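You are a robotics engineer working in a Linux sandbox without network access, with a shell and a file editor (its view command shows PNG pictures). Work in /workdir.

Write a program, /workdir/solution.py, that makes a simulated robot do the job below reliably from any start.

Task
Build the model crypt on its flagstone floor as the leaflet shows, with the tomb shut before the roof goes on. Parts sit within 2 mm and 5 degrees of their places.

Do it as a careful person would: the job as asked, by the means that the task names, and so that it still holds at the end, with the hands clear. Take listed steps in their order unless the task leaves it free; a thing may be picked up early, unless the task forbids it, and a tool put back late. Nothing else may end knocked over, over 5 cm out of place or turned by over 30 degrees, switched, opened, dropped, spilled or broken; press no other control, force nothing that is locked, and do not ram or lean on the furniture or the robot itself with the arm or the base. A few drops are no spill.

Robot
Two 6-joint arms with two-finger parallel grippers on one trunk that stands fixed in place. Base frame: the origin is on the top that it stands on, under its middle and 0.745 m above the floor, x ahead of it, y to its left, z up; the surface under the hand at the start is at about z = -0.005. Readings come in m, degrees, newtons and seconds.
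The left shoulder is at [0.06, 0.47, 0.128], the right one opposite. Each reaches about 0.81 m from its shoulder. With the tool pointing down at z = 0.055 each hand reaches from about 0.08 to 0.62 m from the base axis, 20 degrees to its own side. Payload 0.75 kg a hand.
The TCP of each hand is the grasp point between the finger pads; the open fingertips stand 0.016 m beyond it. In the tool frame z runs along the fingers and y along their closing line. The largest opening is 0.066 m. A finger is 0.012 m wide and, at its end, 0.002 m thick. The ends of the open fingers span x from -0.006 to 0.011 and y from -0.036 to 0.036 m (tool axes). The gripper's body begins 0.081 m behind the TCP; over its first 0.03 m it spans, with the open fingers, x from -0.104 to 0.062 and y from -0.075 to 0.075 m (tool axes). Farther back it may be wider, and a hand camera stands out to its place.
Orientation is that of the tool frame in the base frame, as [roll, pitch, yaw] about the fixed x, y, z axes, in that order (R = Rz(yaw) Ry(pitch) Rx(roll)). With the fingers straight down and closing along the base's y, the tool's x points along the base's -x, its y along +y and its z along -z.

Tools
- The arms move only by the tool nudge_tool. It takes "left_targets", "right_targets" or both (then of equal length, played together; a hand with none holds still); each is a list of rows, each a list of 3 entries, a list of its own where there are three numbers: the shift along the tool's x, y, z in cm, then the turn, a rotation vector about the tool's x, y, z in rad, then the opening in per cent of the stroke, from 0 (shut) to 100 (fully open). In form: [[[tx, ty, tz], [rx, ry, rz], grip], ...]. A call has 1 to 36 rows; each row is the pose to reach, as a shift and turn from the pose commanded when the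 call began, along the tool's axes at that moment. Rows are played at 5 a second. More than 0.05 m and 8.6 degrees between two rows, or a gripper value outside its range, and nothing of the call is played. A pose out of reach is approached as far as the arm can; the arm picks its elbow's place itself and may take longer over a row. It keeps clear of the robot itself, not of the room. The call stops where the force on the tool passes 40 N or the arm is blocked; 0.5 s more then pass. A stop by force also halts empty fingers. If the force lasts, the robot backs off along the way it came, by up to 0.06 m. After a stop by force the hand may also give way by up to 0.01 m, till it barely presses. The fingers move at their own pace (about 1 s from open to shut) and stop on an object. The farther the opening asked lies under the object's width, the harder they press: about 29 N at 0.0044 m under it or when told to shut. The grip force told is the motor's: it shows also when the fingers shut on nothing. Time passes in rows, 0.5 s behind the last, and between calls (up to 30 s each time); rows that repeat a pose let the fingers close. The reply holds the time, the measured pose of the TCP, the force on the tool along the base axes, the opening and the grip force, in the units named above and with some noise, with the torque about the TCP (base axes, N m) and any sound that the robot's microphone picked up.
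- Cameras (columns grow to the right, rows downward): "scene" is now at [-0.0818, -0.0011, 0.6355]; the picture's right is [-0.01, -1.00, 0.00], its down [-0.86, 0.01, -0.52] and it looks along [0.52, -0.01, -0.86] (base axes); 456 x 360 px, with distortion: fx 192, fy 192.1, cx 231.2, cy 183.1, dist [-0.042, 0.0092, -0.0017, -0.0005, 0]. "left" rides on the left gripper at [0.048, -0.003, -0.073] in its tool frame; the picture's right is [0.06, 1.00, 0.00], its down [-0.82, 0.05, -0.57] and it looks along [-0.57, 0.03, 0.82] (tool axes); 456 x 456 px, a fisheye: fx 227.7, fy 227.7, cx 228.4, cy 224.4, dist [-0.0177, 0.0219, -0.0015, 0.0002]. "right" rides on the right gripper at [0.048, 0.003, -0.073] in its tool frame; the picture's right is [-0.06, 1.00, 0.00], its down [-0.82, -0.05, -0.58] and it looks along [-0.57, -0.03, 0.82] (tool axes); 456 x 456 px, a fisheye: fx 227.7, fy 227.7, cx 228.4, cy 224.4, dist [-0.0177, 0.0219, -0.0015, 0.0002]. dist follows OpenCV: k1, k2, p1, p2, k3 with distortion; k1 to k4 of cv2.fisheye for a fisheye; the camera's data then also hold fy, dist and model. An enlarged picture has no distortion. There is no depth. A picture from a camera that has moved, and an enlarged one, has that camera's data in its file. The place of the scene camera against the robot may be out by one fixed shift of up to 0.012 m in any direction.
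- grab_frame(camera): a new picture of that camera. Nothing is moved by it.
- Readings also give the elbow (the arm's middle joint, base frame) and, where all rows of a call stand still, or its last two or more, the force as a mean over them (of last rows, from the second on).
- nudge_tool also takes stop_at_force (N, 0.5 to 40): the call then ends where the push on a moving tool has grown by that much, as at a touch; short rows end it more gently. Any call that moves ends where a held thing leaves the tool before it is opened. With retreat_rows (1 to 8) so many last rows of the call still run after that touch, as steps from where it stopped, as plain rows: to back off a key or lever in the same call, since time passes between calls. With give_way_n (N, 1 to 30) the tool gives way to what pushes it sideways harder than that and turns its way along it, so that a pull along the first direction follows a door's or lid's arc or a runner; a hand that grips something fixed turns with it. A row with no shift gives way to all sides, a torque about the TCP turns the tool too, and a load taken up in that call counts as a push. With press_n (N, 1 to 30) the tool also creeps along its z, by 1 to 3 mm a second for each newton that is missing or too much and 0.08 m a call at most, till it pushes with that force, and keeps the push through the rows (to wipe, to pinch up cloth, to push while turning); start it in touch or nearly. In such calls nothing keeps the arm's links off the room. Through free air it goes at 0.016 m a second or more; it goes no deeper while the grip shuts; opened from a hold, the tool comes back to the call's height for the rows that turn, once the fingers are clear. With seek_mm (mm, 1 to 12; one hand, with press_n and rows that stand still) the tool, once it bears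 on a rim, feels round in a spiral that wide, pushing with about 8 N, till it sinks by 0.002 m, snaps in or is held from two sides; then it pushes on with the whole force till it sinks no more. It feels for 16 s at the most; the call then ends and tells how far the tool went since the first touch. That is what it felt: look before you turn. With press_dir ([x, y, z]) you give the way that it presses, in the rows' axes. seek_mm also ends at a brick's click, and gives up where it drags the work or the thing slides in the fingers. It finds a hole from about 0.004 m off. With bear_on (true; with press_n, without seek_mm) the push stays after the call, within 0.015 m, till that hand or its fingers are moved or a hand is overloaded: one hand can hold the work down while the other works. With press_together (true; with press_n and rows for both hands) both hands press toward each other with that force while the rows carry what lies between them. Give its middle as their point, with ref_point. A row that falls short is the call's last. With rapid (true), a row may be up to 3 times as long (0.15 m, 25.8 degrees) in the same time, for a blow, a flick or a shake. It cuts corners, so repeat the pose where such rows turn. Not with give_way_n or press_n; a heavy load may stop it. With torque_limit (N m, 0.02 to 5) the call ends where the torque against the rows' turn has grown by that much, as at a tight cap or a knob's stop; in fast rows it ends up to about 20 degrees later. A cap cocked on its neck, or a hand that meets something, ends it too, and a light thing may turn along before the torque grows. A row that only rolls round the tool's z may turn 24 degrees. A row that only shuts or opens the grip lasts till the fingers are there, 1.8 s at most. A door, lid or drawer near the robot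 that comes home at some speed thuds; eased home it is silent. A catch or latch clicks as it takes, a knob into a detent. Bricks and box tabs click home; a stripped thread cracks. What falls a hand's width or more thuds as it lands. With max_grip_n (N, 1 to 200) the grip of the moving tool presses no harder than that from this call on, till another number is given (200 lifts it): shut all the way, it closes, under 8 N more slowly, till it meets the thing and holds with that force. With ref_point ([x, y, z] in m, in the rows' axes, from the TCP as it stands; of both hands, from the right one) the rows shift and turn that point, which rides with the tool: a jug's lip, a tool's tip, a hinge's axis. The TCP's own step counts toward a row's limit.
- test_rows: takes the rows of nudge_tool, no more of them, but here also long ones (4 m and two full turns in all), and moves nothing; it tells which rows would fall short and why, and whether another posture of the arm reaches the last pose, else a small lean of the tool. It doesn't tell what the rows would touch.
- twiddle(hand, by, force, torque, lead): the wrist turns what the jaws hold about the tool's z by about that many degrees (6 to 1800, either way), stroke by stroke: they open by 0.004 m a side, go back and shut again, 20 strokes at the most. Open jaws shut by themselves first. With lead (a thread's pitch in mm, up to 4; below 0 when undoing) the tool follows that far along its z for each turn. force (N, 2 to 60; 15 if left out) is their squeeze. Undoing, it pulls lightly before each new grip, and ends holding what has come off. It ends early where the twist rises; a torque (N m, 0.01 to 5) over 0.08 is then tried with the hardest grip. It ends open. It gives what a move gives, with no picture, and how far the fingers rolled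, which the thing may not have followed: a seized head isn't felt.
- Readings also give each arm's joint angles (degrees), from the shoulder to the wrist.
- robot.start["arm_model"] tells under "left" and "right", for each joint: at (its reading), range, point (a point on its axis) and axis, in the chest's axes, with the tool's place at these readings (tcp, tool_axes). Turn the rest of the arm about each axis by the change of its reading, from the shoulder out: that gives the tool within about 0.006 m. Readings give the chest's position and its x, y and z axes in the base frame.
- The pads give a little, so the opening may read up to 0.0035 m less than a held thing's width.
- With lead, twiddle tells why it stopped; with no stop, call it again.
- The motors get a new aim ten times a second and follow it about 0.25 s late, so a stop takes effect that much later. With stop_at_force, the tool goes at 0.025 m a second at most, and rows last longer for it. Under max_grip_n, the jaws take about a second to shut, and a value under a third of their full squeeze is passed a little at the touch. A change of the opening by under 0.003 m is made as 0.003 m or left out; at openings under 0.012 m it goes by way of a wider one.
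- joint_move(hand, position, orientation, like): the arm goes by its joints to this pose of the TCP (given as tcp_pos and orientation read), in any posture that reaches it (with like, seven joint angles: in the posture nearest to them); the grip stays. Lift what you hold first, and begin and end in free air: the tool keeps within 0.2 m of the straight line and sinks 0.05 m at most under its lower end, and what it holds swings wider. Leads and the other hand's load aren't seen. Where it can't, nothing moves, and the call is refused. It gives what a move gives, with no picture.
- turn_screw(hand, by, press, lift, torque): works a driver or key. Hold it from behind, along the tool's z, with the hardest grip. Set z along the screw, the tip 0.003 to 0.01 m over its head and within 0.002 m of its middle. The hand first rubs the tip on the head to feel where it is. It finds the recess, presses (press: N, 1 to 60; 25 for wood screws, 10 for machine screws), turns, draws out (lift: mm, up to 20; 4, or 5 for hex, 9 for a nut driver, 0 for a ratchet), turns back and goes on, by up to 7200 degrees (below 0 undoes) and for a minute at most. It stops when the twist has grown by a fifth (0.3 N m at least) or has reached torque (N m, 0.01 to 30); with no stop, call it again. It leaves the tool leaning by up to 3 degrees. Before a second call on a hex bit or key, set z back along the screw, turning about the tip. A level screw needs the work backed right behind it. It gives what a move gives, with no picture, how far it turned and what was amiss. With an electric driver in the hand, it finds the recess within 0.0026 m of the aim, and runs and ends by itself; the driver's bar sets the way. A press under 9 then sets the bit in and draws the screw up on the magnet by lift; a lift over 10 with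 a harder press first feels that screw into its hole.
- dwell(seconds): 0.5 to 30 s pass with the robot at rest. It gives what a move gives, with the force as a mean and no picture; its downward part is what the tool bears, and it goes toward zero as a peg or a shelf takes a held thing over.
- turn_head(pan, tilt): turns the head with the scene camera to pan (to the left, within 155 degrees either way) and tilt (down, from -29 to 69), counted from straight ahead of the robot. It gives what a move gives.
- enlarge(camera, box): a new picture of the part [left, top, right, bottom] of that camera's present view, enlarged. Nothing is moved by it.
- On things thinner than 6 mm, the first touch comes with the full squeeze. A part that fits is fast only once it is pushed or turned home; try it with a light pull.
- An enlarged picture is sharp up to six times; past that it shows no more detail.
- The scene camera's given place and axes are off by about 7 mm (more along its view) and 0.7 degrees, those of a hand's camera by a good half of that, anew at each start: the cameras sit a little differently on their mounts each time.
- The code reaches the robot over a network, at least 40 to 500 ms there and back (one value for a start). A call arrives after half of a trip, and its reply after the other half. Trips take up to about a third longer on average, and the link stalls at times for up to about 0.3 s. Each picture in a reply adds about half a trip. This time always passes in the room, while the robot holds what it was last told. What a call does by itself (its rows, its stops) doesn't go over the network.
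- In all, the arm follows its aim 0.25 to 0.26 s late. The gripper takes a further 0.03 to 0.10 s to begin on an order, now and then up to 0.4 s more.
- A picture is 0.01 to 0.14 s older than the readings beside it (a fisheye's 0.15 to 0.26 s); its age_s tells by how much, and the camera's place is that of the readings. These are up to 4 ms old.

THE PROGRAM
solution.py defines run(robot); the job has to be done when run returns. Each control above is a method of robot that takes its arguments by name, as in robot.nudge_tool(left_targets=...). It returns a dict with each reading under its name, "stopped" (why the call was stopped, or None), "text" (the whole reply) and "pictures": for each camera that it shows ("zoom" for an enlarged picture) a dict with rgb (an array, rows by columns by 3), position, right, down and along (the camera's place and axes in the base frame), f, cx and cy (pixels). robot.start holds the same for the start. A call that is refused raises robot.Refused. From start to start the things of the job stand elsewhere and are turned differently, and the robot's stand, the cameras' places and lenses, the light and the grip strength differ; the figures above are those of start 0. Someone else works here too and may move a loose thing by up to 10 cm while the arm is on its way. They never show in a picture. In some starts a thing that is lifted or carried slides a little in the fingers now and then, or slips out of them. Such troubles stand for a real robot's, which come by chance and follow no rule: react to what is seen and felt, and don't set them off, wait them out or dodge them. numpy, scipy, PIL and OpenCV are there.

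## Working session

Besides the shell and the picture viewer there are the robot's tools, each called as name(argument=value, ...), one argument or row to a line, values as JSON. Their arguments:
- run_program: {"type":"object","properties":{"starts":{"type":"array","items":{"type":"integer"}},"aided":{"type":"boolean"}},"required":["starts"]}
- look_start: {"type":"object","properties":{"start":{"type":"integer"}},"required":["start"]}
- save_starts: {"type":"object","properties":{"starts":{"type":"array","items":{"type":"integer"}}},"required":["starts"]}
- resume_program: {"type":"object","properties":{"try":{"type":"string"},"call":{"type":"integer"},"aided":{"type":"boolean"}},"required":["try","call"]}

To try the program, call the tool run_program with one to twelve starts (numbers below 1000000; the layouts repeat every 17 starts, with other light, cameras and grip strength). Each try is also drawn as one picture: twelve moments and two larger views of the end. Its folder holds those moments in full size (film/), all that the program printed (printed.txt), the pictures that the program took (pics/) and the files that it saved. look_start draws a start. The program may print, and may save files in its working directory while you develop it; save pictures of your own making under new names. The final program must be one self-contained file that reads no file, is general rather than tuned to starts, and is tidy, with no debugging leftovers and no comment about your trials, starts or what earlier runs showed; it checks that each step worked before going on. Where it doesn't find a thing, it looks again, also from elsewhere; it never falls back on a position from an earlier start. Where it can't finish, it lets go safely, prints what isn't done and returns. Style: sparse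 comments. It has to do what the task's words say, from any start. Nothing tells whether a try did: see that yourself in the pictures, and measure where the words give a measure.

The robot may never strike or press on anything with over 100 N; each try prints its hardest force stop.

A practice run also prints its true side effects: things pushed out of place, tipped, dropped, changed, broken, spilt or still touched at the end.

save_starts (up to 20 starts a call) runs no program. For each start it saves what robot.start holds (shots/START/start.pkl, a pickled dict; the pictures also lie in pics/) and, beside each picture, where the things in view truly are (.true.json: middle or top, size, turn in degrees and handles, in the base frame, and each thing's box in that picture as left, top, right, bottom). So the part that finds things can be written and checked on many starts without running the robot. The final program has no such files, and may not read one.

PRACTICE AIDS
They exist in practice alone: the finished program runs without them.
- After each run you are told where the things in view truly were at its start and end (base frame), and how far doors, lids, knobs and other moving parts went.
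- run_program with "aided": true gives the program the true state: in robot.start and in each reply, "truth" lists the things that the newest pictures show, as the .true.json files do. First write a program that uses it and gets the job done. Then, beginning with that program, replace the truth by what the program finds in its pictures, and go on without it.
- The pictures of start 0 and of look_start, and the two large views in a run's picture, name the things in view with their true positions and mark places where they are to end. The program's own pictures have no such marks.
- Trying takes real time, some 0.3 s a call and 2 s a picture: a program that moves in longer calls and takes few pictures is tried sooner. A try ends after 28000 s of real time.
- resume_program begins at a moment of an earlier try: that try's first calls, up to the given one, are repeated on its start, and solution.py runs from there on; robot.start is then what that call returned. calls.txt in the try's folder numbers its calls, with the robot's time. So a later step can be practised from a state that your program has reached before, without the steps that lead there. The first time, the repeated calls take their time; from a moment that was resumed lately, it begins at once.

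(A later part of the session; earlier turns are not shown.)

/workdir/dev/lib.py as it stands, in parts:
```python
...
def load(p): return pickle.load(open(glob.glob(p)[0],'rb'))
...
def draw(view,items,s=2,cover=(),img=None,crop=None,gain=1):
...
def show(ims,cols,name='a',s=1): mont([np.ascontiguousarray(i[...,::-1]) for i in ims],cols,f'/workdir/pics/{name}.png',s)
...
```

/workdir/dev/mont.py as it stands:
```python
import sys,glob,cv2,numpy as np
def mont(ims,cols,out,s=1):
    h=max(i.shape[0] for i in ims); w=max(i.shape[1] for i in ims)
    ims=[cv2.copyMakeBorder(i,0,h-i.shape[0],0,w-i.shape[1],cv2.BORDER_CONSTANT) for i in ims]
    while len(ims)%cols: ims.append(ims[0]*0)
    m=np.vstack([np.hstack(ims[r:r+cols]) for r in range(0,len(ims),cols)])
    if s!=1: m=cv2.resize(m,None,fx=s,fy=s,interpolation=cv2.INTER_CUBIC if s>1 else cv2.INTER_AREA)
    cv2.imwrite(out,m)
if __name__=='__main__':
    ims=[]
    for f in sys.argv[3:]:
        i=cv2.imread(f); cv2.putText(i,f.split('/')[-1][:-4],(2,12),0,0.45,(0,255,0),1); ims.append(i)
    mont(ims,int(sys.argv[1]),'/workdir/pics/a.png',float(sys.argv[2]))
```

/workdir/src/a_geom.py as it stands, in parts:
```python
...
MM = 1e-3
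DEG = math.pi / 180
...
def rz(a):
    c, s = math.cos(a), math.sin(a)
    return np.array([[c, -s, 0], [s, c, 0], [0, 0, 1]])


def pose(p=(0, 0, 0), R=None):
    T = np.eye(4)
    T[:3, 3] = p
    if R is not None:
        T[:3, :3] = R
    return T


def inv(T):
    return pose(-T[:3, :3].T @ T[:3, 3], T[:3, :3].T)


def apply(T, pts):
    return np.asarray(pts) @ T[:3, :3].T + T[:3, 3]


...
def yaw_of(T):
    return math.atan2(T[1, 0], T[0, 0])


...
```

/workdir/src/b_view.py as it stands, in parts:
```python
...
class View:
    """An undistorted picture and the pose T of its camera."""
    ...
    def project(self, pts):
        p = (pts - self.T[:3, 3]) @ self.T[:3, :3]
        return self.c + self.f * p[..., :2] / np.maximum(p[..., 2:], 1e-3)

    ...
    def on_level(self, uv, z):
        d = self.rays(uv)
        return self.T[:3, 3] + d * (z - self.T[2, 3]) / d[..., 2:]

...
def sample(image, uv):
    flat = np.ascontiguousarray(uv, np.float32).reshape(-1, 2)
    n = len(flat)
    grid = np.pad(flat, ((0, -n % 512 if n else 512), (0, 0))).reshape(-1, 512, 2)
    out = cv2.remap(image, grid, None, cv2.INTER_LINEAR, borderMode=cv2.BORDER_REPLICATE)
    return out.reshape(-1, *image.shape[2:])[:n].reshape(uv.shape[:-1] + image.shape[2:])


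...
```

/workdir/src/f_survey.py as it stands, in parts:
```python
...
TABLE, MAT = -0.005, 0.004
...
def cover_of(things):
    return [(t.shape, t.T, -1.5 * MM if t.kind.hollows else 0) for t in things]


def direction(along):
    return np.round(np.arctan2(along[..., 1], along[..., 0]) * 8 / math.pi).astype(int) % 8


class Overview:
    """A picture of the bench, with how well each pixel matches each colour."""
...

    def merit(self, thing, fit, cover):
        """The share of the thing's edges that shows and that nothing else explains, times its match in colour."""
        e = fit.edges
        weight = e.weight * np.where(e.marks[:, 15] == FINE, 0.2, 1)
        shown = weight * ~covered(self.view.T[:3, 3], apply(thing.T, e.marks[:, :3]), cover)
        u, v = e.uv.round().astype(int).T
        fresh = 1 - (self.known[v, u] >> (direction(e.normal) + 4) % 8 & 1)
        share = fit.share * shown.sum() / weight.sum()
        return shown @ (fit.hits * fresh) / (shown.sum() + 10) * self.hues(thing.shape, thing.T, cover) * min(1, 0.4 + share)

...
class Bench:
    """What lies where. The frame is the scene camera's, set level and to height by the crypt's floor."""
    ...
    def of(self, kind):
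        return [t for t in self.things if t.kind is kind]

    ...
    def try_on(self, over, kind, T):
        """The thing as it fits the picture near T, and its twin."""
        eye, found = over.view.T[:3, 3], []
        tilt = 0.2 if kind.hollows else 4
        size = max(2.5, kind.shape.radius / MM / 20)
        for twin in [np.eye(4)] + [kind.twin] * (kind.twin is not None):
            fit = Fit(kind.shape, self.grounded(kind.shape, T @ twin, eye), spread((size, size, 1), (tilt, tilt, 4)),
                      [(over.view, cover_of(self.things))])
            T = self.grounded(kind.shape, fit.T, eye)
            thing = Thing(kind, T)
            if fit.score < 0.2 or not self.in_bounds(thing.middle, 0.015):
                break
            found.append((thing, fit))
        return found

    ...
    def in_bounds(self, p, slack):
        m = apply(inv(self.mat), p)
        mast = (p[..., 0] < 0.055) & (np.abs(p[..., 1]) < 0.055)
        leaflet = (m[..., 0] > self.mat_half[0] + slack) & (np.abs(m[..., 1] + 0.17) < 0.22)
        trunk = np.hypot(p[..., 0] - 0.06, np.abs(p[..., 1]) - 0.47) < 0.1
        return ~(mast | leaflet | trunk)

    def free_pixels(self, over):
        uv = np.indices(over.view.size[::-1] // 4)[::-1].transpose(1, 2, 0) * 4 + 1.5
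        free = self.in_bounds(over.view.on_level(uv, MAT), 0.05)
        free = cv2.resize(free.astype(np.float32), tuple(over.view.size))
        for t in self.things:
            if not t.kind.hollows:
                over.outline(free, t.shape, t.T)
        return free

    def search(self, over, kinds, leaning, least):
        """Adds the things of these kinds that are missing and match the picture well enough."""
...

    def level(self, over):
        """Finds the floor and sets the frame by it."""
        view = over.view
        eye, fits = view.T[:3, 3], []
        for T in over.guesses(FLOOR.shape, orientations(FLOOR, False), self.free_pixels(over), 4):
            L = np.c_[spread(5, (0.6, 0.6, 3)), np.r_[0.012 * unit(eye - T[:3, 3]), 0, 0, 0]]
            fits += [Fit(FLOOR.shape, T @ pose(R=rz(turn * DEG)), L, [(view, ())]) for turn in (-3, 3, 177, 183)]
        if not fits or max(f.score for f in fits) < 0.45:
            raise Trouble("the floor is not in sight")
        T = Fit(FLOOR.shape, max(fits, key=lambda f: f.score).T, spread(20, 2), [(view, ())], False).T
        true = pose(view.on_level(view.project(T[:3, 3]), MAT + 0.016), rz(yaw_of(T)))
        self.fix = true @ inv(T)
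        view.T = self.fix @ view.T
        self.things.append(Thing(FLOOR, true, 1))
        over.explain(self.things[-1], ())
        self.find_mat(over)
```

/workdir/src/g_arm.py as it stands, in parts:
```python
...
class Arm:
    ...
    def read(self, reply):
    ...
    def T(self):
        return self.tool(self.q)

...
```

```bash
cd /workdir && python3 - <<'E'
p='src/f_survey.py'; s=open(p).read()
s=s.replace('''    def level(self, over):
        """Finds the floor''','''    def refit(self, over, thing):
        """Fits a known thing anew; tells whether it is still there."""
        self.things.remove(thing)
        for seen, fit in self.try_on(over, thing.kind, thing.T)[:1]:
            thing.T, thing.score = seen.T, over.merit(seen, fit, cover_of(self.things), False)
        self.things.append(thing)

    def level(self, over):
        """Finds the floor''')
s=s.replace("def merit(self, thing, fit, cover):","def merit(self, thing, fit, cover, new=True):")
s=s.replace("fresh = 1 - (self.known[v, u] >> (direction(e.normal) + 4) % 8 & 1)","fresh = 1 - new * (self.known[v, u] >> (direction(e.normal) + 4) % 8 & 1)")
open(p,'w').write(s)
E
cd dev; cat > d1.py <<'E'
from lib import *
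from multiprocessing import Pool
cv2.setNumThreads(1)
def one(d):
    t0=time.time(); b=Bench(); o=Overview(View(d['pic'])); b.level(o); t1=time.time()
    b.search(o,(WALL,ROOF,PILLAR_RACK),False,.45); b.search(o,(WALL_RACK,),False,.45)
    for w in b.of(WALL): b.refit(o,w)
    t2=time.time(); b.search(o,KINDS[1:],False,.5); b.search(o,KINDS[1:],False,.46);rest=b.rest[:2];t3=time.time()
    b.search(o,KINDS[3:],True,.44);b.search(o,KINDS[1:],False,.38)
    t=d['truth'][0]; C=b.things[0].T@inv(pose(t['centre'],rz(t['yaw']*DEG))@pose([0,.005,.008]))
    e=np.array([min((x.middle-apply(C,t['centre']) for x in b.things),key=norm)/MM for t in d['truth'][1:]])
    print(d['name'],len(b.things),'t %.0f %.0f %.0f %.0f'%(t1-t0,t2-t1,t3-t2,time.time()-t3),' '.join('%s%.0f'%(k.name[:3],100*min([x.score for x in b.of(k)]+[9]) if len(b.of(k))==k.count else -1) for k in KINDS[1:]),'|',[(x.name[:4],round(float(x.score),2)) for x in rest],np.abs(e).max(0).round(1),o.dbg if sys.argv[1:] else '',flush=True)
    low=[]
    for x in b.things:
        if x.score<.485:
            im=draw(o.view,[(x.shape,x.T)],2,crop=300); cv2.putText(im,'%s %.2f'%(d['name'],x.score),(3,20),0,.6,(255,255,0),2); low.append(im)
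    return draw(o.view,[(x.shape,x.T) for x in b.things],1)[-1100:-200],(o.view.T,b.mat,b.mat_half,[(x.name,x.T) for x in b.things]),low
D=[d for d in load('ov.pkl') if not sys.argv[1:] or d['name'] in sys.argv[1:]]
R=Pool(2).map(one,D,1)
if len(R)>10: pickle.dump({d['name']:r[1] for d,r in zip(D,R)},open('det.pkl','wb')); show(sum([r[2] for r in R],[])[:24],6)
else: show([r[0] for r in R],1)
E
rm -f ../pics/a.png; timeout 500 python3 d1.py
```

```text
102 24 t 1 3 6 0 pil71 wal63 roo63 wal44 bat51 tom58 lid62 wel61 bra56 pil51 | [] [4.  2.9 1.4] 
103 24 t 1 3 9 2 pil67 wal48 roo61 wal44 bat52 tom59 lid59 wel63 bra50 pil54 | [('wall', 0.45)] [3.  2.6 1.1] 
105 24 t 1 3 9 0 pil74 wal64 roo63 wal43 bat47 tom60 lid62 wel66 bra58 pil53 | [('batt', 0.39)] [3.1 3.9 1.5] 
104 23 t 1 3 10 6 pil73 wal63 roo63 wal45 bat43 tom60 lid57 wel65 bra57 pil-1 | [('pill', 0.43)] [19.4 18.9 25.1] 
106 24 t 1 4 9 0 pil79 wal52 roo65 wal44 bat53 tom57 lid61 wel62 bra60 pil54 | [] [1.7 1.7 1. ] 
107 24 t 1 3 12 4 pil68 wal55 roo61 wal45 bat56 tom57 lid62 wel61 bra41 pil50 | [('wall', 0.45)] [3.4 2.8 0.5] 
108 24 t 1 4 11 0 pil74 wal57 roo63 wal46 bat56 tom60 lid60 wel60 bra51 pil50 | [('wall', 0.38)] [2.  1.8 1. ] 
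109 24 t 1 4 9 0 pil80 wal68 roo65 wal47 bat51 tom61 lid63 wel70 bra49 pil50 | [('braz', 0.24)] [1.2 2.8 1.9] 
110 24 t 1 3 8 2 pil69 wal55 roo61 wal46 bat50 tom61 lid61 wel59 bra55 pil52 | [('wall', 0.46)] [3.2 2.9 0.8] 
111 24 t 1 3 7 0 pil59 wal61 roo62 wal48 bat56 tom57 lid58 wel63 bra54 pil54 | [] [3.2 1.7 1.8] 
112 24 t 1 3 7 0 pil80 wal66 roo65 wal46 bat57 tom60 lid65 wel62 bra63 pil55 | [] [8.5 4.2 8.6] 
113 24 t 1 3 6 0 pil72 wal71 roo66 wal45 bat56 tom56 lid63 wel69 bra57 pil56 | [] [3.5 2.4 1.5] 
114 24 t 1 3 9 0 pil69 wal56 roo60 wal43 bat51 tom55 lid56 wel65 bra56 pil54 | [('wall', 0.36)] [0.9 0.9 0.8] 
115 22 t 1 3 9 1 pil55 wal61 roo64 wal44 bat47 tom55 lid63 wel63 bra-1 pil52 | [('batt', 0.39)] [6.3 2.2 5. ] 
116 24 t 1 3 9 0 pil79 wal61 roo66 wal49 bat50 tom58 lid62 wel63 bra61 pil51 | [('batt', 0.46), ('batt', 0.44)] [2.2 2.7 1.1] 
117 22 t 1 4 11 3 pil79 wal55 roo65 wal48 bat-1 tom59 lid62 wel69 bra-1 pil55 | [('batt', 0.37)] [2.9 1.9 0.5] 
118 24 t 1 3 11 3 pil66 wal50 roo61 wal44 bat52 tom57 lid60 wel62 bra51 pil49 | [('wall', 0.44)] [1.8 3.7 2. ] 
20 24 t 1 4 10 2 pil74 wal62 roo58 wal45 bat41 tom60 lid58 wel66 bra54 pil48 | [('batt', 0.41)] [3.3 3.8 1.4] 
21 24 t 1 4 8 0 pil78 wal62 roo64 wal45 bat53 tom58 lid60 wel62 bra56 pil57 | [] [2.  1.8 0.9] 
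27 24 t 1 4 10 3 pil78 wal53 roo62 wal44 bat53 tom56 lid62 wel60 bra60 pil53 | [('wall', 0.44)] [3.5 2.3 1.5] 
30 24 t 1 4 11 3 pil55 wal58 roo62 wal24 bat48 tom57 lid58 wel63 bra44 pil50 | [('batt', 0.44)] [6.3 2.1 6.6] 
31 24 t 1 3 8 2 pil79 wal53 roo65 wal46 bat50 tom58 lid64 wel65 bra60 pil51 | [('wall', 0.46)] [2.3 1.9 0.8] 
```

View /workdir/pics/a.png

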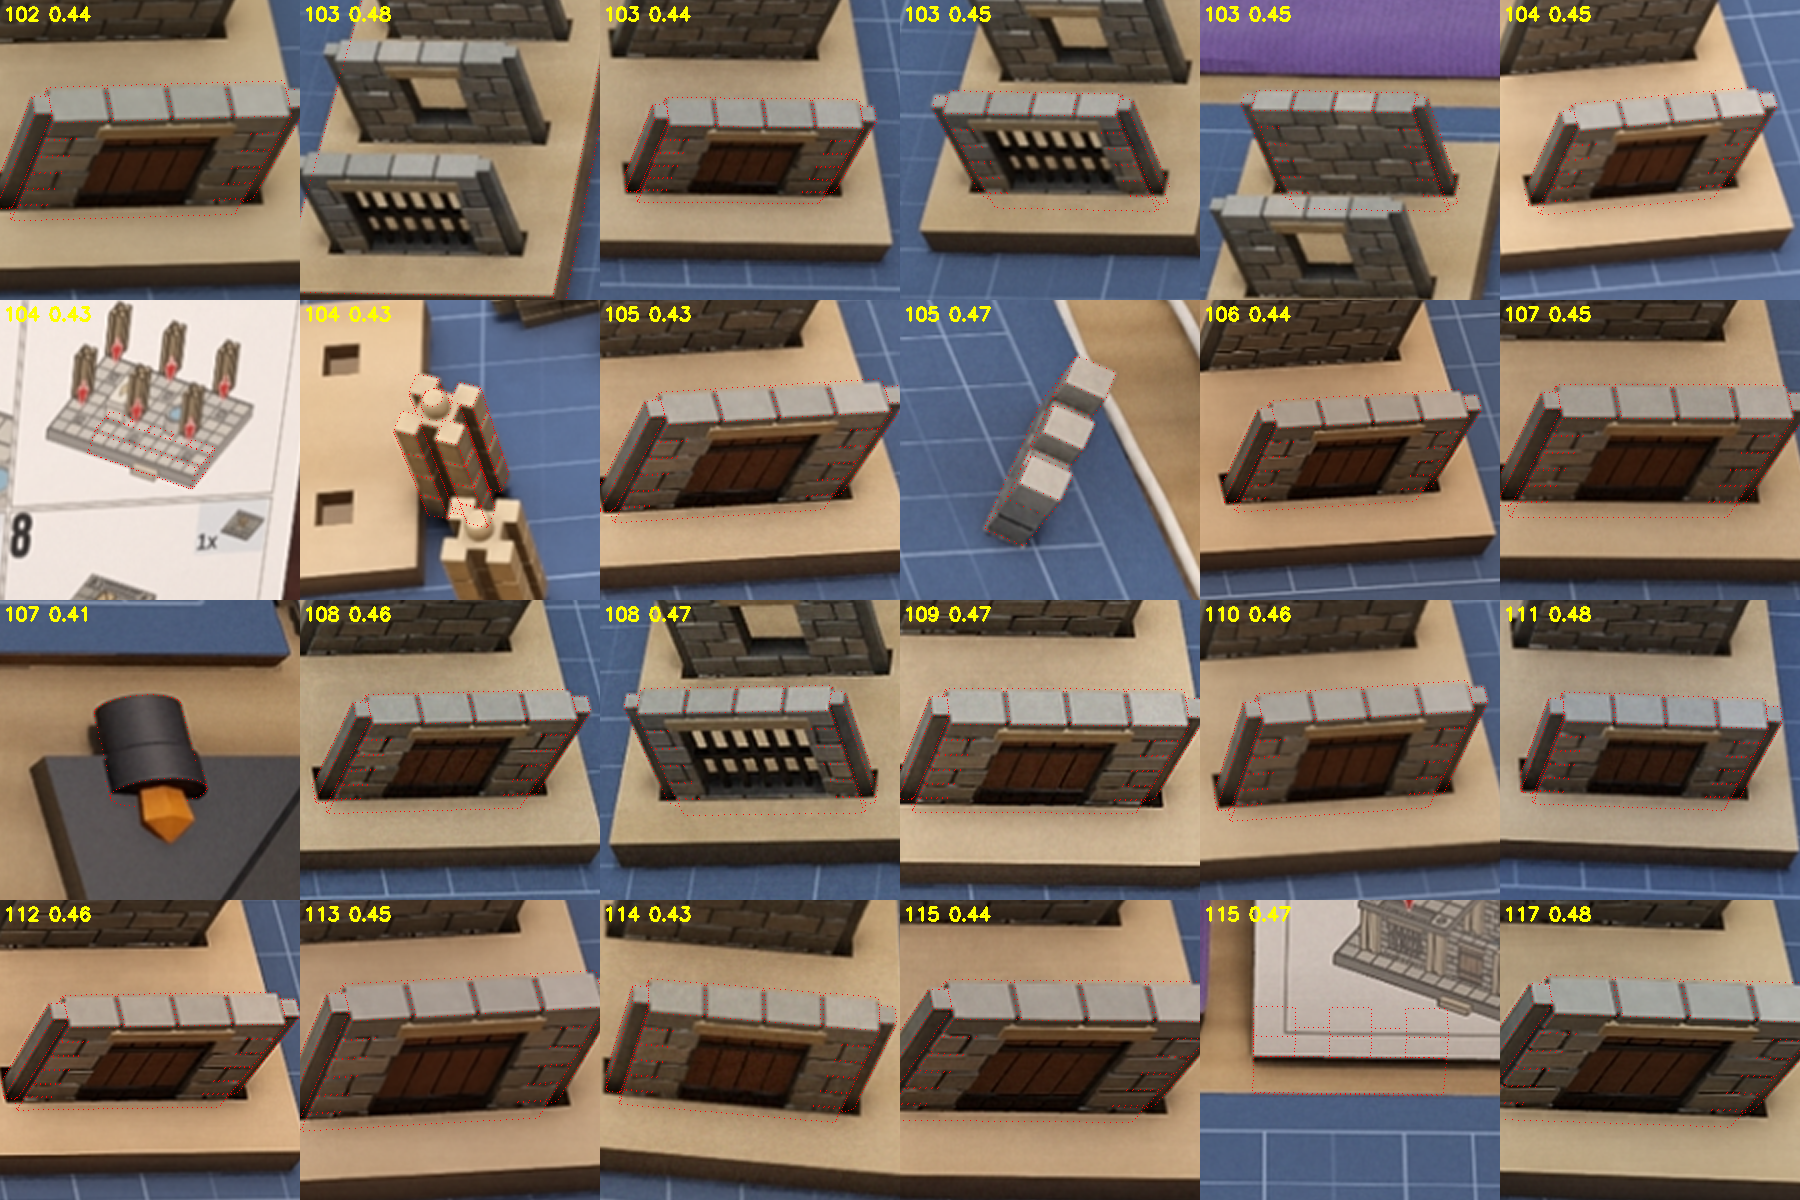

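```bash
cd /workdir && python3 - <<'E'
p='src/f_survey.py'; s=open(p).read()
s=s.replace('''        leaflet = (m[..., 0] > self.mat_half[0] + slack) & (np.abs(m[..., 1] + 0.17) < 0.22)
''','''        behind = m[..., 0] - self.mat_half[0]
        leaflet = (behind > slack) & (np.abs(m[..., 1] + 0.17 + 0.4 * behind) < 0.21 + 0.5 * behind)
''').replace("return ~(mast | leaflet | trunk)","return ~(mast | leaflet | trunk) & (p[..., 0] < 0.68)")
s=s.replace("not self.in_bounds(thing.middle, 0.015)","not self.in_bounds(apply(T, kind.shape.vertices), 0.024).all()")
s=s.replace("self.in_bounds(over.view.on_level(uv, MAT), 0.05)","self.in_bounds(over.view.on_level(uv, MAT), 0.045)")
s=s.replace("np.abs(p[..., 1]) - 0.47) < 0.1\n","np.abs(p[..., 1]) - 0.47) < 0.08\n").replace("mast = (p[..., 0] < 0.055) & (np.abs(p[..., 1]) < 0.055)","mast = (p[..., 0] < 0.04) & (np.abs(p[..., 1]) < 0.04)")
open(p,'w').write(s)
p='dev/d1.py'; s=open(p).read()
s=s.replace("PILLAR_RACK),False,.45)","PILLAR_RACK),False,.42)").replace("False,.46)","False,.42)").replace("x.score<.485","x.score<(.42 if x.kind is WALL else .5)")
open(p,'w').write(s)
E
cd dev; rm -f ../pics/a.png; timeout 500 python3 d1.py 104 30 && python3 -c "
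import cv2;i=cv2.imread('../pics/a.png');cv2.imwrite('../pics/a.png',cv2.resize(i,None,fx=.8,fy=.8,interpolation=cv2.INTER_AREA))"
```

```text
104 24 t 1 4 11 0 pil73 wal63 roo63 wal45 bat47 tom60 lid57 wel65 bra57 pil43 | [('batt', 0.36)] [1.8 1.  0.6] [40, 215, 131, 77, 300, 463, 300, 463, 138, 304, 281, 296]
30 24 t 1 4 12 0 pil55 wal58 roo62 wal46 bat48 tom57 lid58 wel63 bra44 pil50 | [('batt', 0.48), ('batt', 0.44)] [6.2 2.1 5.2] [40, 219, 131, 71, 205, 315, 315, 315, 484, 112, 294, 192, 290, 76]
```

View /workdir/pics/a.png

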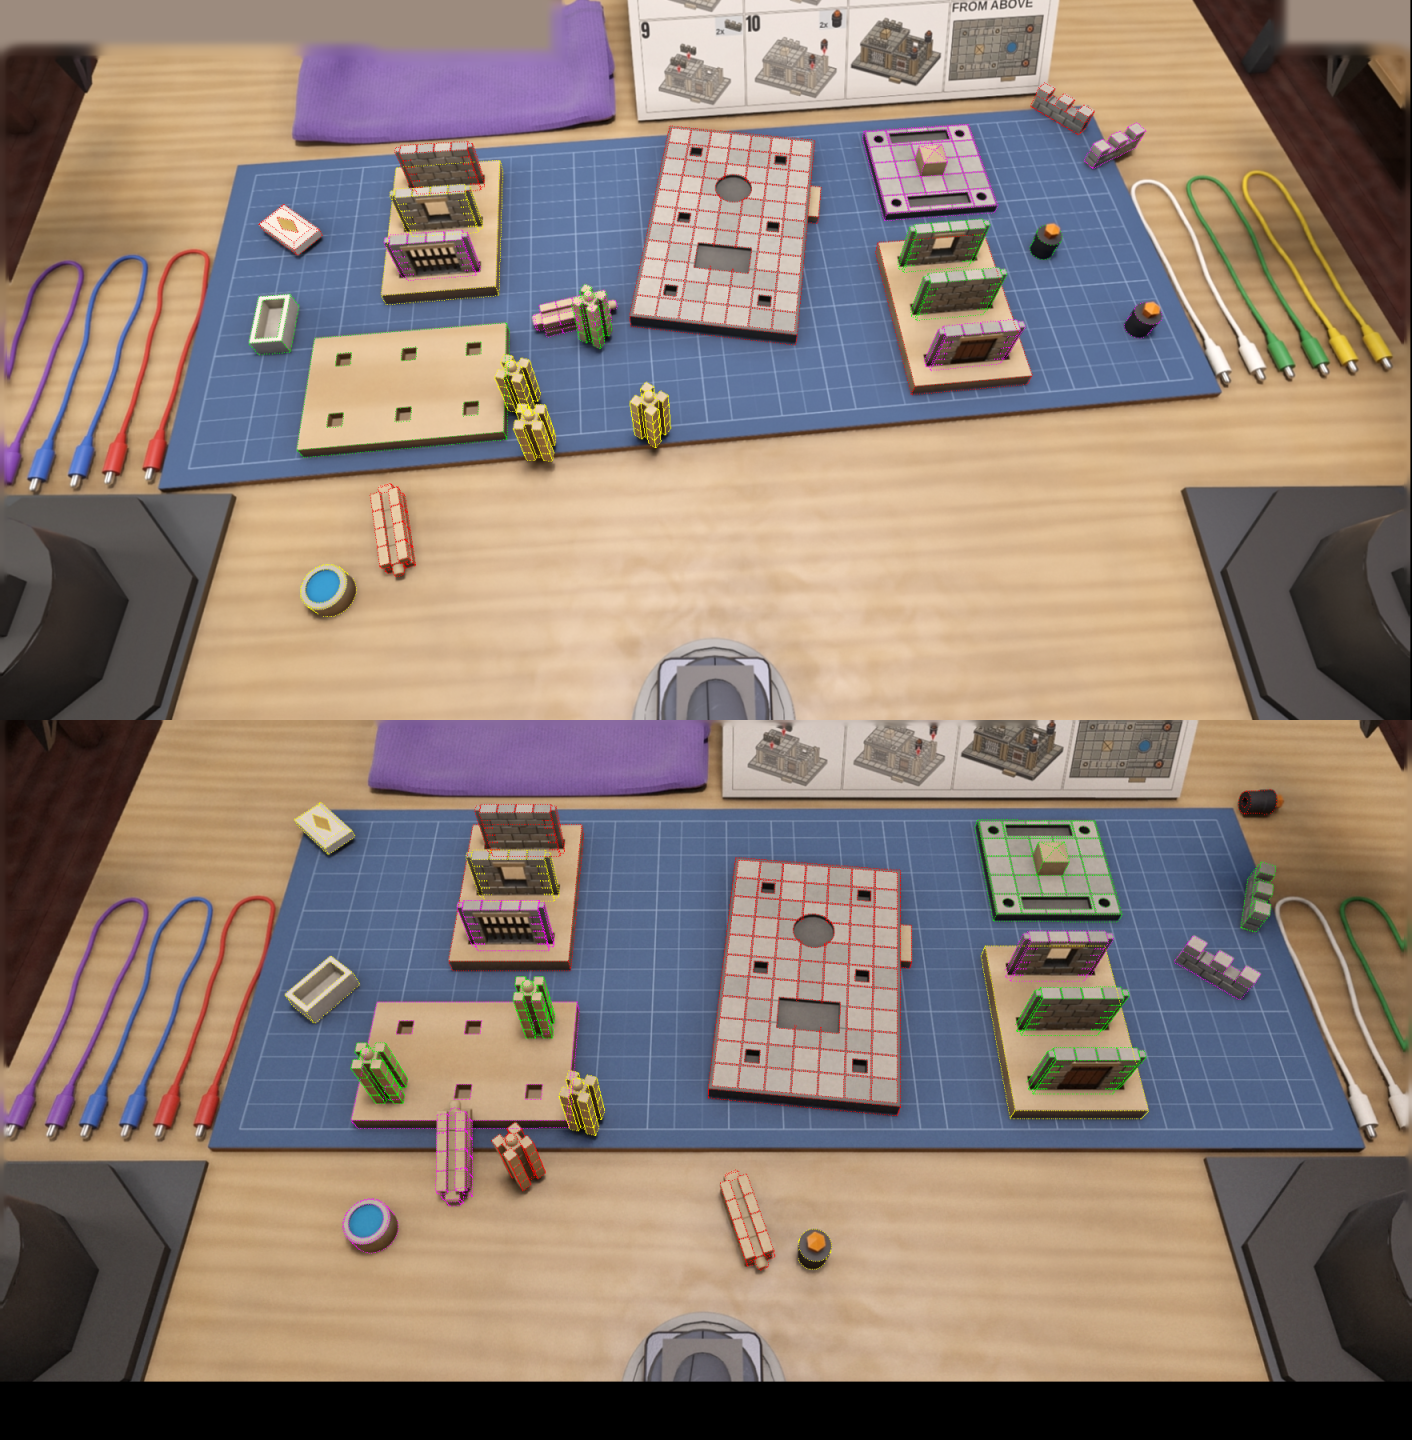

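```bash
cd /workdir/dev; timeout 500 python3 d1.py | cut -c1-150; cp ../pics/a.png ../pics/b.png; cat > t4.py <<'E'
from lib import *
det=load('det.pkl'); ims=[]
for d in load('ov.pkl')[:12]:
    v=View(d['pic']); v.T=det[d['name']][0]
    W=sorted([T for n,T in det[d['name']][3] if n=='wall'],key=lambda T:T[0,3]+np.sign(T[1,3]))
    for T in W:
        e=np.sign(apply(inv(T),v.T[:3,3])[1])
        z,x=np.mgrid[56:4:-.5,-34:34:.5]
        ims.append(np.clip(1.6*sample(v.soft,v.project(apply(T,np.stack([x,x*0+5*e,z],-1)*MM))),0,255).astype(np.uint8))
show(ims,12)
E
rm ../pics/a.png; python3 t4.py
```

```text
102 24 t 1 4 8 0 pil71 wal63 roo63 wal44 bat51 tom58 lid62 wel61 bra56 pil51 | [] [4.  2.9 1.4] 
103 24 t 1 4 10 0 pil67 wal57 roo61 wal43 bat52 tom59 lid59 wel63 bra50 pil52 | [('wall', 0.19)] [3.  2.6 1.1] 
104 24 t 1 4 11 0 pil73 wal63 roo63 wal45 bat47 tom60 lid56 wel65 bra57 pil43 | [('batt', 0.34)] [1.8 1.  0.6] 
105 24 t 1 4 10 0 pil74 wal57 roo63 wal43 bat47 tom60 lid62 wel66 bra58 pil53 | [('batt', 0.39)] [3.1 3.9 1.5] 
106 24 t 1 4 7 0 pil79 wal63 roo65 wal44 bat53 tom57 lid61 wel62 bra60 pil54 | [] [1.7 1.7 0.9] 
107 24 t 1 4 8 1 pil68 wal68 roo61 wal46 bat56 tom57 lid62 wel62 bra41 pil50 | [('braz', 0.41)] [3.5 2.8 0.5] 
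108 24 t 1 3 9 0 pil74 wal64 roo63 wal46 bat56 tom60 lid60 wel61 bra51 pil50 | [('pill', 0.22)] [10.2  4.1  8.9] 
109 24 t 1 3 8 0 pil80 wal68 roo65 wal47 bat51 tom61 lid63 wel70 bra49 pil50 | [('braz', 0.14)] [1.2 2.8 1.8] 
110 24 t 1 4 9 0 pil69 wal66 roo61 wal46 bat50 tom61 lid61 wel59 bra55 pil51 | [('batt', 0.35)] [3.2 2.9 1.1] 
111 24 t 1 4 8 0 pil59 wal63 roo62 wal48 bat56 tom57 lid58 wel63 bra53 pil54 | [] [3.2 1.4 1. ] 
112 24 t 1 4 8 0 pil80 wal66 roo65 wal46 bat57 tom60 lid65 wel64 bra63 pil55 | [] [8.5 4.2 8.6] 
113 24 t 1 4 7 0 pil72 wal71 roo66 wal45 bat56 tom56 lid63 wel69 bra59 pil56 | [] [3.5 2.4 1.5] 
114 24 t 1 4 8 0 pil69 wal63 roo60 wal43 bat51 tom55 lid56 wel65 bra57 pil54 | [] [0.9 0.9 0.8] 
115 21 t 1 4 9 3 pil55 wal65 roo64 wal44 bat-1 tom55 lid63 wel63 bra-1 pil53 | [('batt', 0.35)] [6.5 2.2 7.7] 
116 24 t 1 4 10 0 pil79 wal61 roo66 wal49 bat50 tom58 lid63 wel63 bra61 pil51 | [('batt', 0.36)] [2.2 2.7 1.1] 
117 22 t 1 5 9 3 pil79 wal68 roo65 wal48 bat-1 tom59 lid62 wel69 bra-1 pil55 | [('batt', 0.36)] [2.9 1.9 0.5] 
118 24 t 1 4 11 0 pil66 wal57 roo61 wal46 bat52 tom57 lid60 wel62 bra51 pil50 | [('pill', 0.22)] [1.8 3.7 2.1] 
20 24 t 1 4 10 3 pil74 wal62 roo58 wal45 bat41 tom60 lid58 wel66 bra54 pil48 | [('batt', 0.41)] [3.3 3.8 1.4] 
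21 24 t 1 4 7 0 pil78 wal64 roo64 wal45 bat53 tom58 lid60 wel60 bra56 pil57 | [] [2.  1.8 0.9] 
27 24 t 1 4 11 0 pil78 wal59 roo62 wal44 bat53 tom56 lid62 wel62 bra60 pil53 | [('wall', 0.1)] [3.5 2.3 1.5] 
30 24 t 1 4 11 0 pil55 wal61 roo62 wal24 bat48 tom57 lid58 wel63 bra44 pil50 | [('batt', 0.48), ('batt', 0.46)] [6.2 1.9 6.6] 
31 24 t 1 4 11 0 pil79 wal53 roo65 wal46 bat50 tom59 lid64 wel63 bra59 pil51 | [('batt', 0.34)] [2.3 1.9 0.8] 
```

View /workdir/pics/a.png

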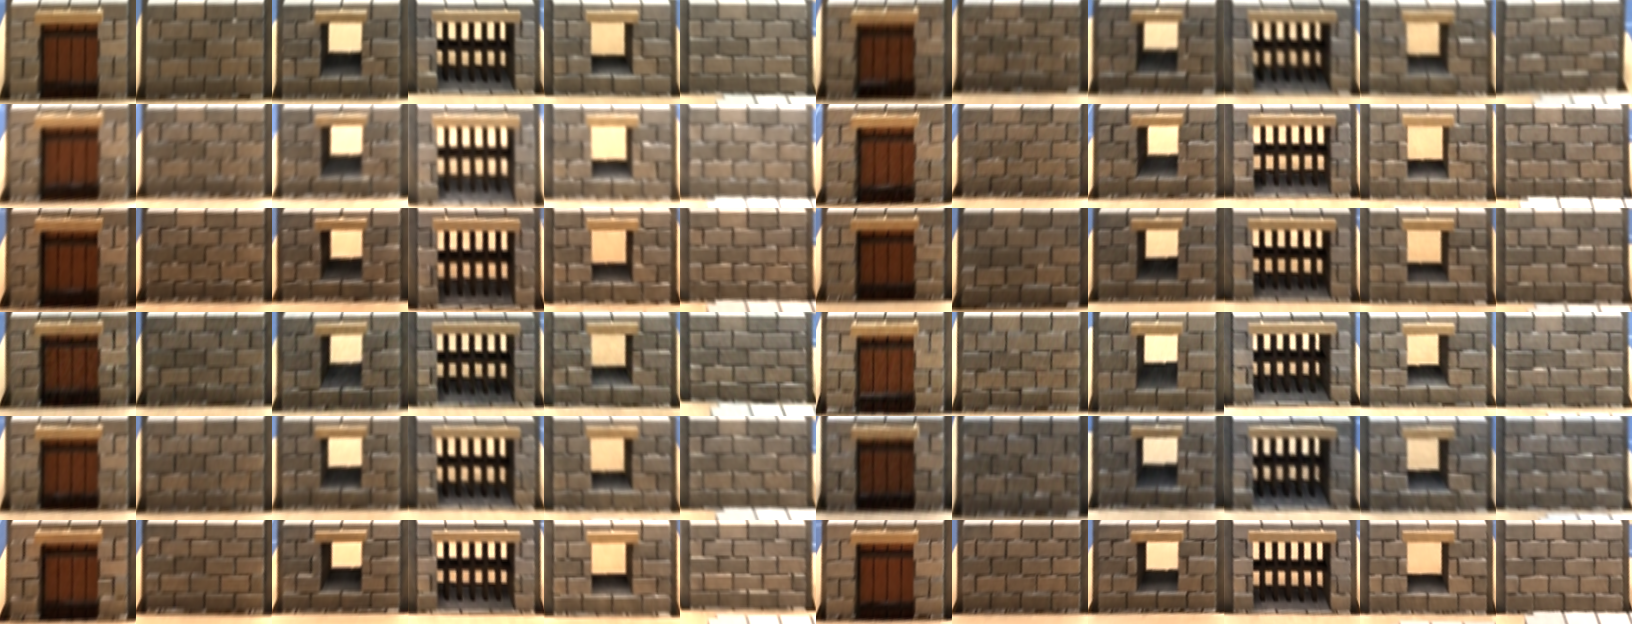

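```bash
cd /workdir/dev
python3 - <<'E'
from lib import *
s=load('/workdir/shots/0/start.pkl')
for h in ('left','right'):
    m=s['arm_model'][h]; print([ (j['range']) for j in m['joints']] if isinstance(m,dict) and 'joints' in m else m)
det=load('det.pkl'); ims=[]
for d in load('ov.pkl')[:17]:
    o=Overview(View(d['pic'])); v=o.view; v.T,mat,half,_=det[d['name']]
    x,y=np.mgrid[.16:-.02:-.001,.5:-.55:-.001]
    P=apply(mat,np.stack([x+half[0],y,0*x-.009],-1)); uv=v.project(P)
    paper=sample(np.ascontiguousarray(o.colours[...,0]),uv)>.5
    r=[]
    for row in (60,90,120):
        run=np.flatnonzero(cv2.blur(paper[row-5:row+5].astype(np.float32),(61,1)).mean(0)>.45); r+=[y[0,run[0]],y[0,run[-1]]]
    print(d['name'],mat[:2,3]/MM,round(yaw_of(mat)/DEG,1),half/MM,np.array(r)/MM,[(160-np.flatnonzero(paper[:150,c-20:c+20].mean(1)>.6)[-1]) for c in (490,650,840)])
    if len(ims)<6: ims.append(sample(v.rgb,uv))
show(ims,2,s=.8)
E
```

```text
{'at': [55.9, 39.51, 0.0, 32.39, 0.11, 109.5, 55.52], 'range': [[-175.0, 175.0], [-104.0, 70.0], [0.0, 0.0], [2.0, 178.0], [-175.0, 175.0], [-105.0, 126.0], [-175.0, 175.0]], 'point': [[0.06, 0.47, -0.048], [0.06, 0.47, 0.0], [0.06, 0.47, 0.0], [0.1928, 0.2739, 0.1936], [0.2994, 0.1165, 0.2557], [0.3527, 0.0378, 0.2868], [0.3511, 0.0398, 0.1821]], 'axis': [[0.0, 0.0, -1.0], [0.828, 0.5607, 0.0], [0.0, 0.0, 0.0], [0.828, 0.5607, 0.0], [-0.5329, 0.7871, -0.3106], [0.8284, 0.5602, -0.0018], [0.0152, -0.0193, 0.9997]], 'slides': [False, False, False, False, False, False, False], 'tcp': [0.3497, 0.0416, 0.0871], 'tool_axes': [[-0.9999, 0.0064, 0.0145], [0.0066, 0.9998, 0.0192], [-0.0144, 0.0193, -0.9997]]}
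{'at': [40.85, 7.98, 0.0, 82.17, 0.05, 91.17, 40.43], 'range': [[-175.0, 175.0], [-104.0, 70.0], [0.0, 0.0], [2.0, 178.0], [-175.0, 175.0], [-105.0, 126.0], [-175.0, 175.0]], 'point': [[0.06, -0.47, -0.048], [0.06, -0.47, 0.0], [0.06, -0.47, 0.0], [0.1361, -0.4042, 0.2889], [0.2874, -0.2734, 0.2884], [0.363, -0.208, 0.2881], [0.3611, -0.2095, 0.1834]], 'axis': [[0.0, 0.0, 1.0], [-0.6541, 0.7564, 0.0], [0.0, 0.0, 0.0], [-0.6541, 0.7564, 0.0], [0.7564, 0.6541, -0.0025], [-0.6541, 0.7564, 0.0009], [-0.018, -0.0143, -0.9997]], 'slides': [False, False, False, False, False, False, False], 'tcp': [0.3595, -0.2108, 0.0884], 'tool_axes': [[-0.9998, -0.0065, 0.0173], [-0.0067, 0.9999, -0.0142], [-0.0172, -0.0143, -0.9998]]}
102 [364.62  37.09] 1.8 [164.06 422.74] [ 500. -416.   38. -394.   36. -402.] [np.int64(33), np.int64(33), np.int64(33)]
103 [341.9   39.93] -0.9 [164.14 420.  ] [  44. -413.   41. -392.   38. -393.] [np.int64(11), np.int64(32), np.int64(32)]
104 [385.69  15.53] 5.8 [163.84 420.13] [  38. -419.   38. -402.   37. -399.] [np.int64(33), np.int64(33), np.int64(33)]
105 [381.03 -28.83] 3.5 [163.86 419.54] [ 283. -549.   37. -549.   38. -394.] [np.int64(33), np.int64(33), np.int64(33)]
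106 [381.62   3.04] 4.1 [163.86 420.67] [  21. -434.   20. -412.   20. -410.] [np.int64(29), np.int64(31), np.int64(35)]
107 [360.63 -15.83] -0.7 [163.86 420.34] [ 500. -403.   52. -386.   51. -385.] [np.int64(25), np.int64(24), np.int64(23)]
108 [362.77   4.92] 1.7 [164.03 419.96] [  39. -416.   39. -394.   38. -394.] [np.int64(33), np.int64(32), np.int64(39)]
109 [335.85  48.58] -0.6 [164.31 422.25] [  42. -415.   39. -394.   37. -404.] [np.int64(33), np.int64(33), np.int64(33)]
110 [370.24  62.66] 4.3 [164.05 419.71] [  64. -400.   53. -383.   51. -380.] [np.int64(34), np.int64(34), np.int64(34)]
111 [355.14  45.16] -2.4 [164.17 419.56] [  45. -411.   42. -392.   39. -392.] [np.int64(32), np.int64(32), np.int64(33)]
112 [345.35 -31.14] 0.8 [164.11 420.03] [  38. -417.   38. -393.   37. -394.] [np.int64(33), np.int64(32), np.int64(32)]
113 [376.05   9.35] 3.4 [164.22 422.14] [ 500. -549.  378. -549.   36. -549.] [np.int64(33), np.int64(33), np.int64(11)]
114 [403.15  46.64] -5.9 [171.57 419.98] [ 500. -406.  500. -394.  500. -395.] [np.int64(18), np.int64(19), np.int64(20)]
115 [349.91 -63.76] -1.0 [164.36 421.83] [ 500. -549.  500. -397.   48. -389.] [np.int64(24), np.int64(23), np.int64(23)]
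116 [382.42 -18.84] -0.0 [163.81 421.03] [ 500. -549.   38. -392.   37. -394.] [np.int64(11), np.int64(33), np.int64(11)]
117 [357.19 -78.47] -2.7 [164.33 417.08] [ 500. -549.  500. -405.   35. -397.] [np.int64(32), np.int64(32), np.int64(32)]
118 [354.35 -37.  ] 2.7 [164.06 420.03] [  38. -417.   37. -391.   38. -394.] [np.int64(32), np.int64(32), np.int64(32)]
```

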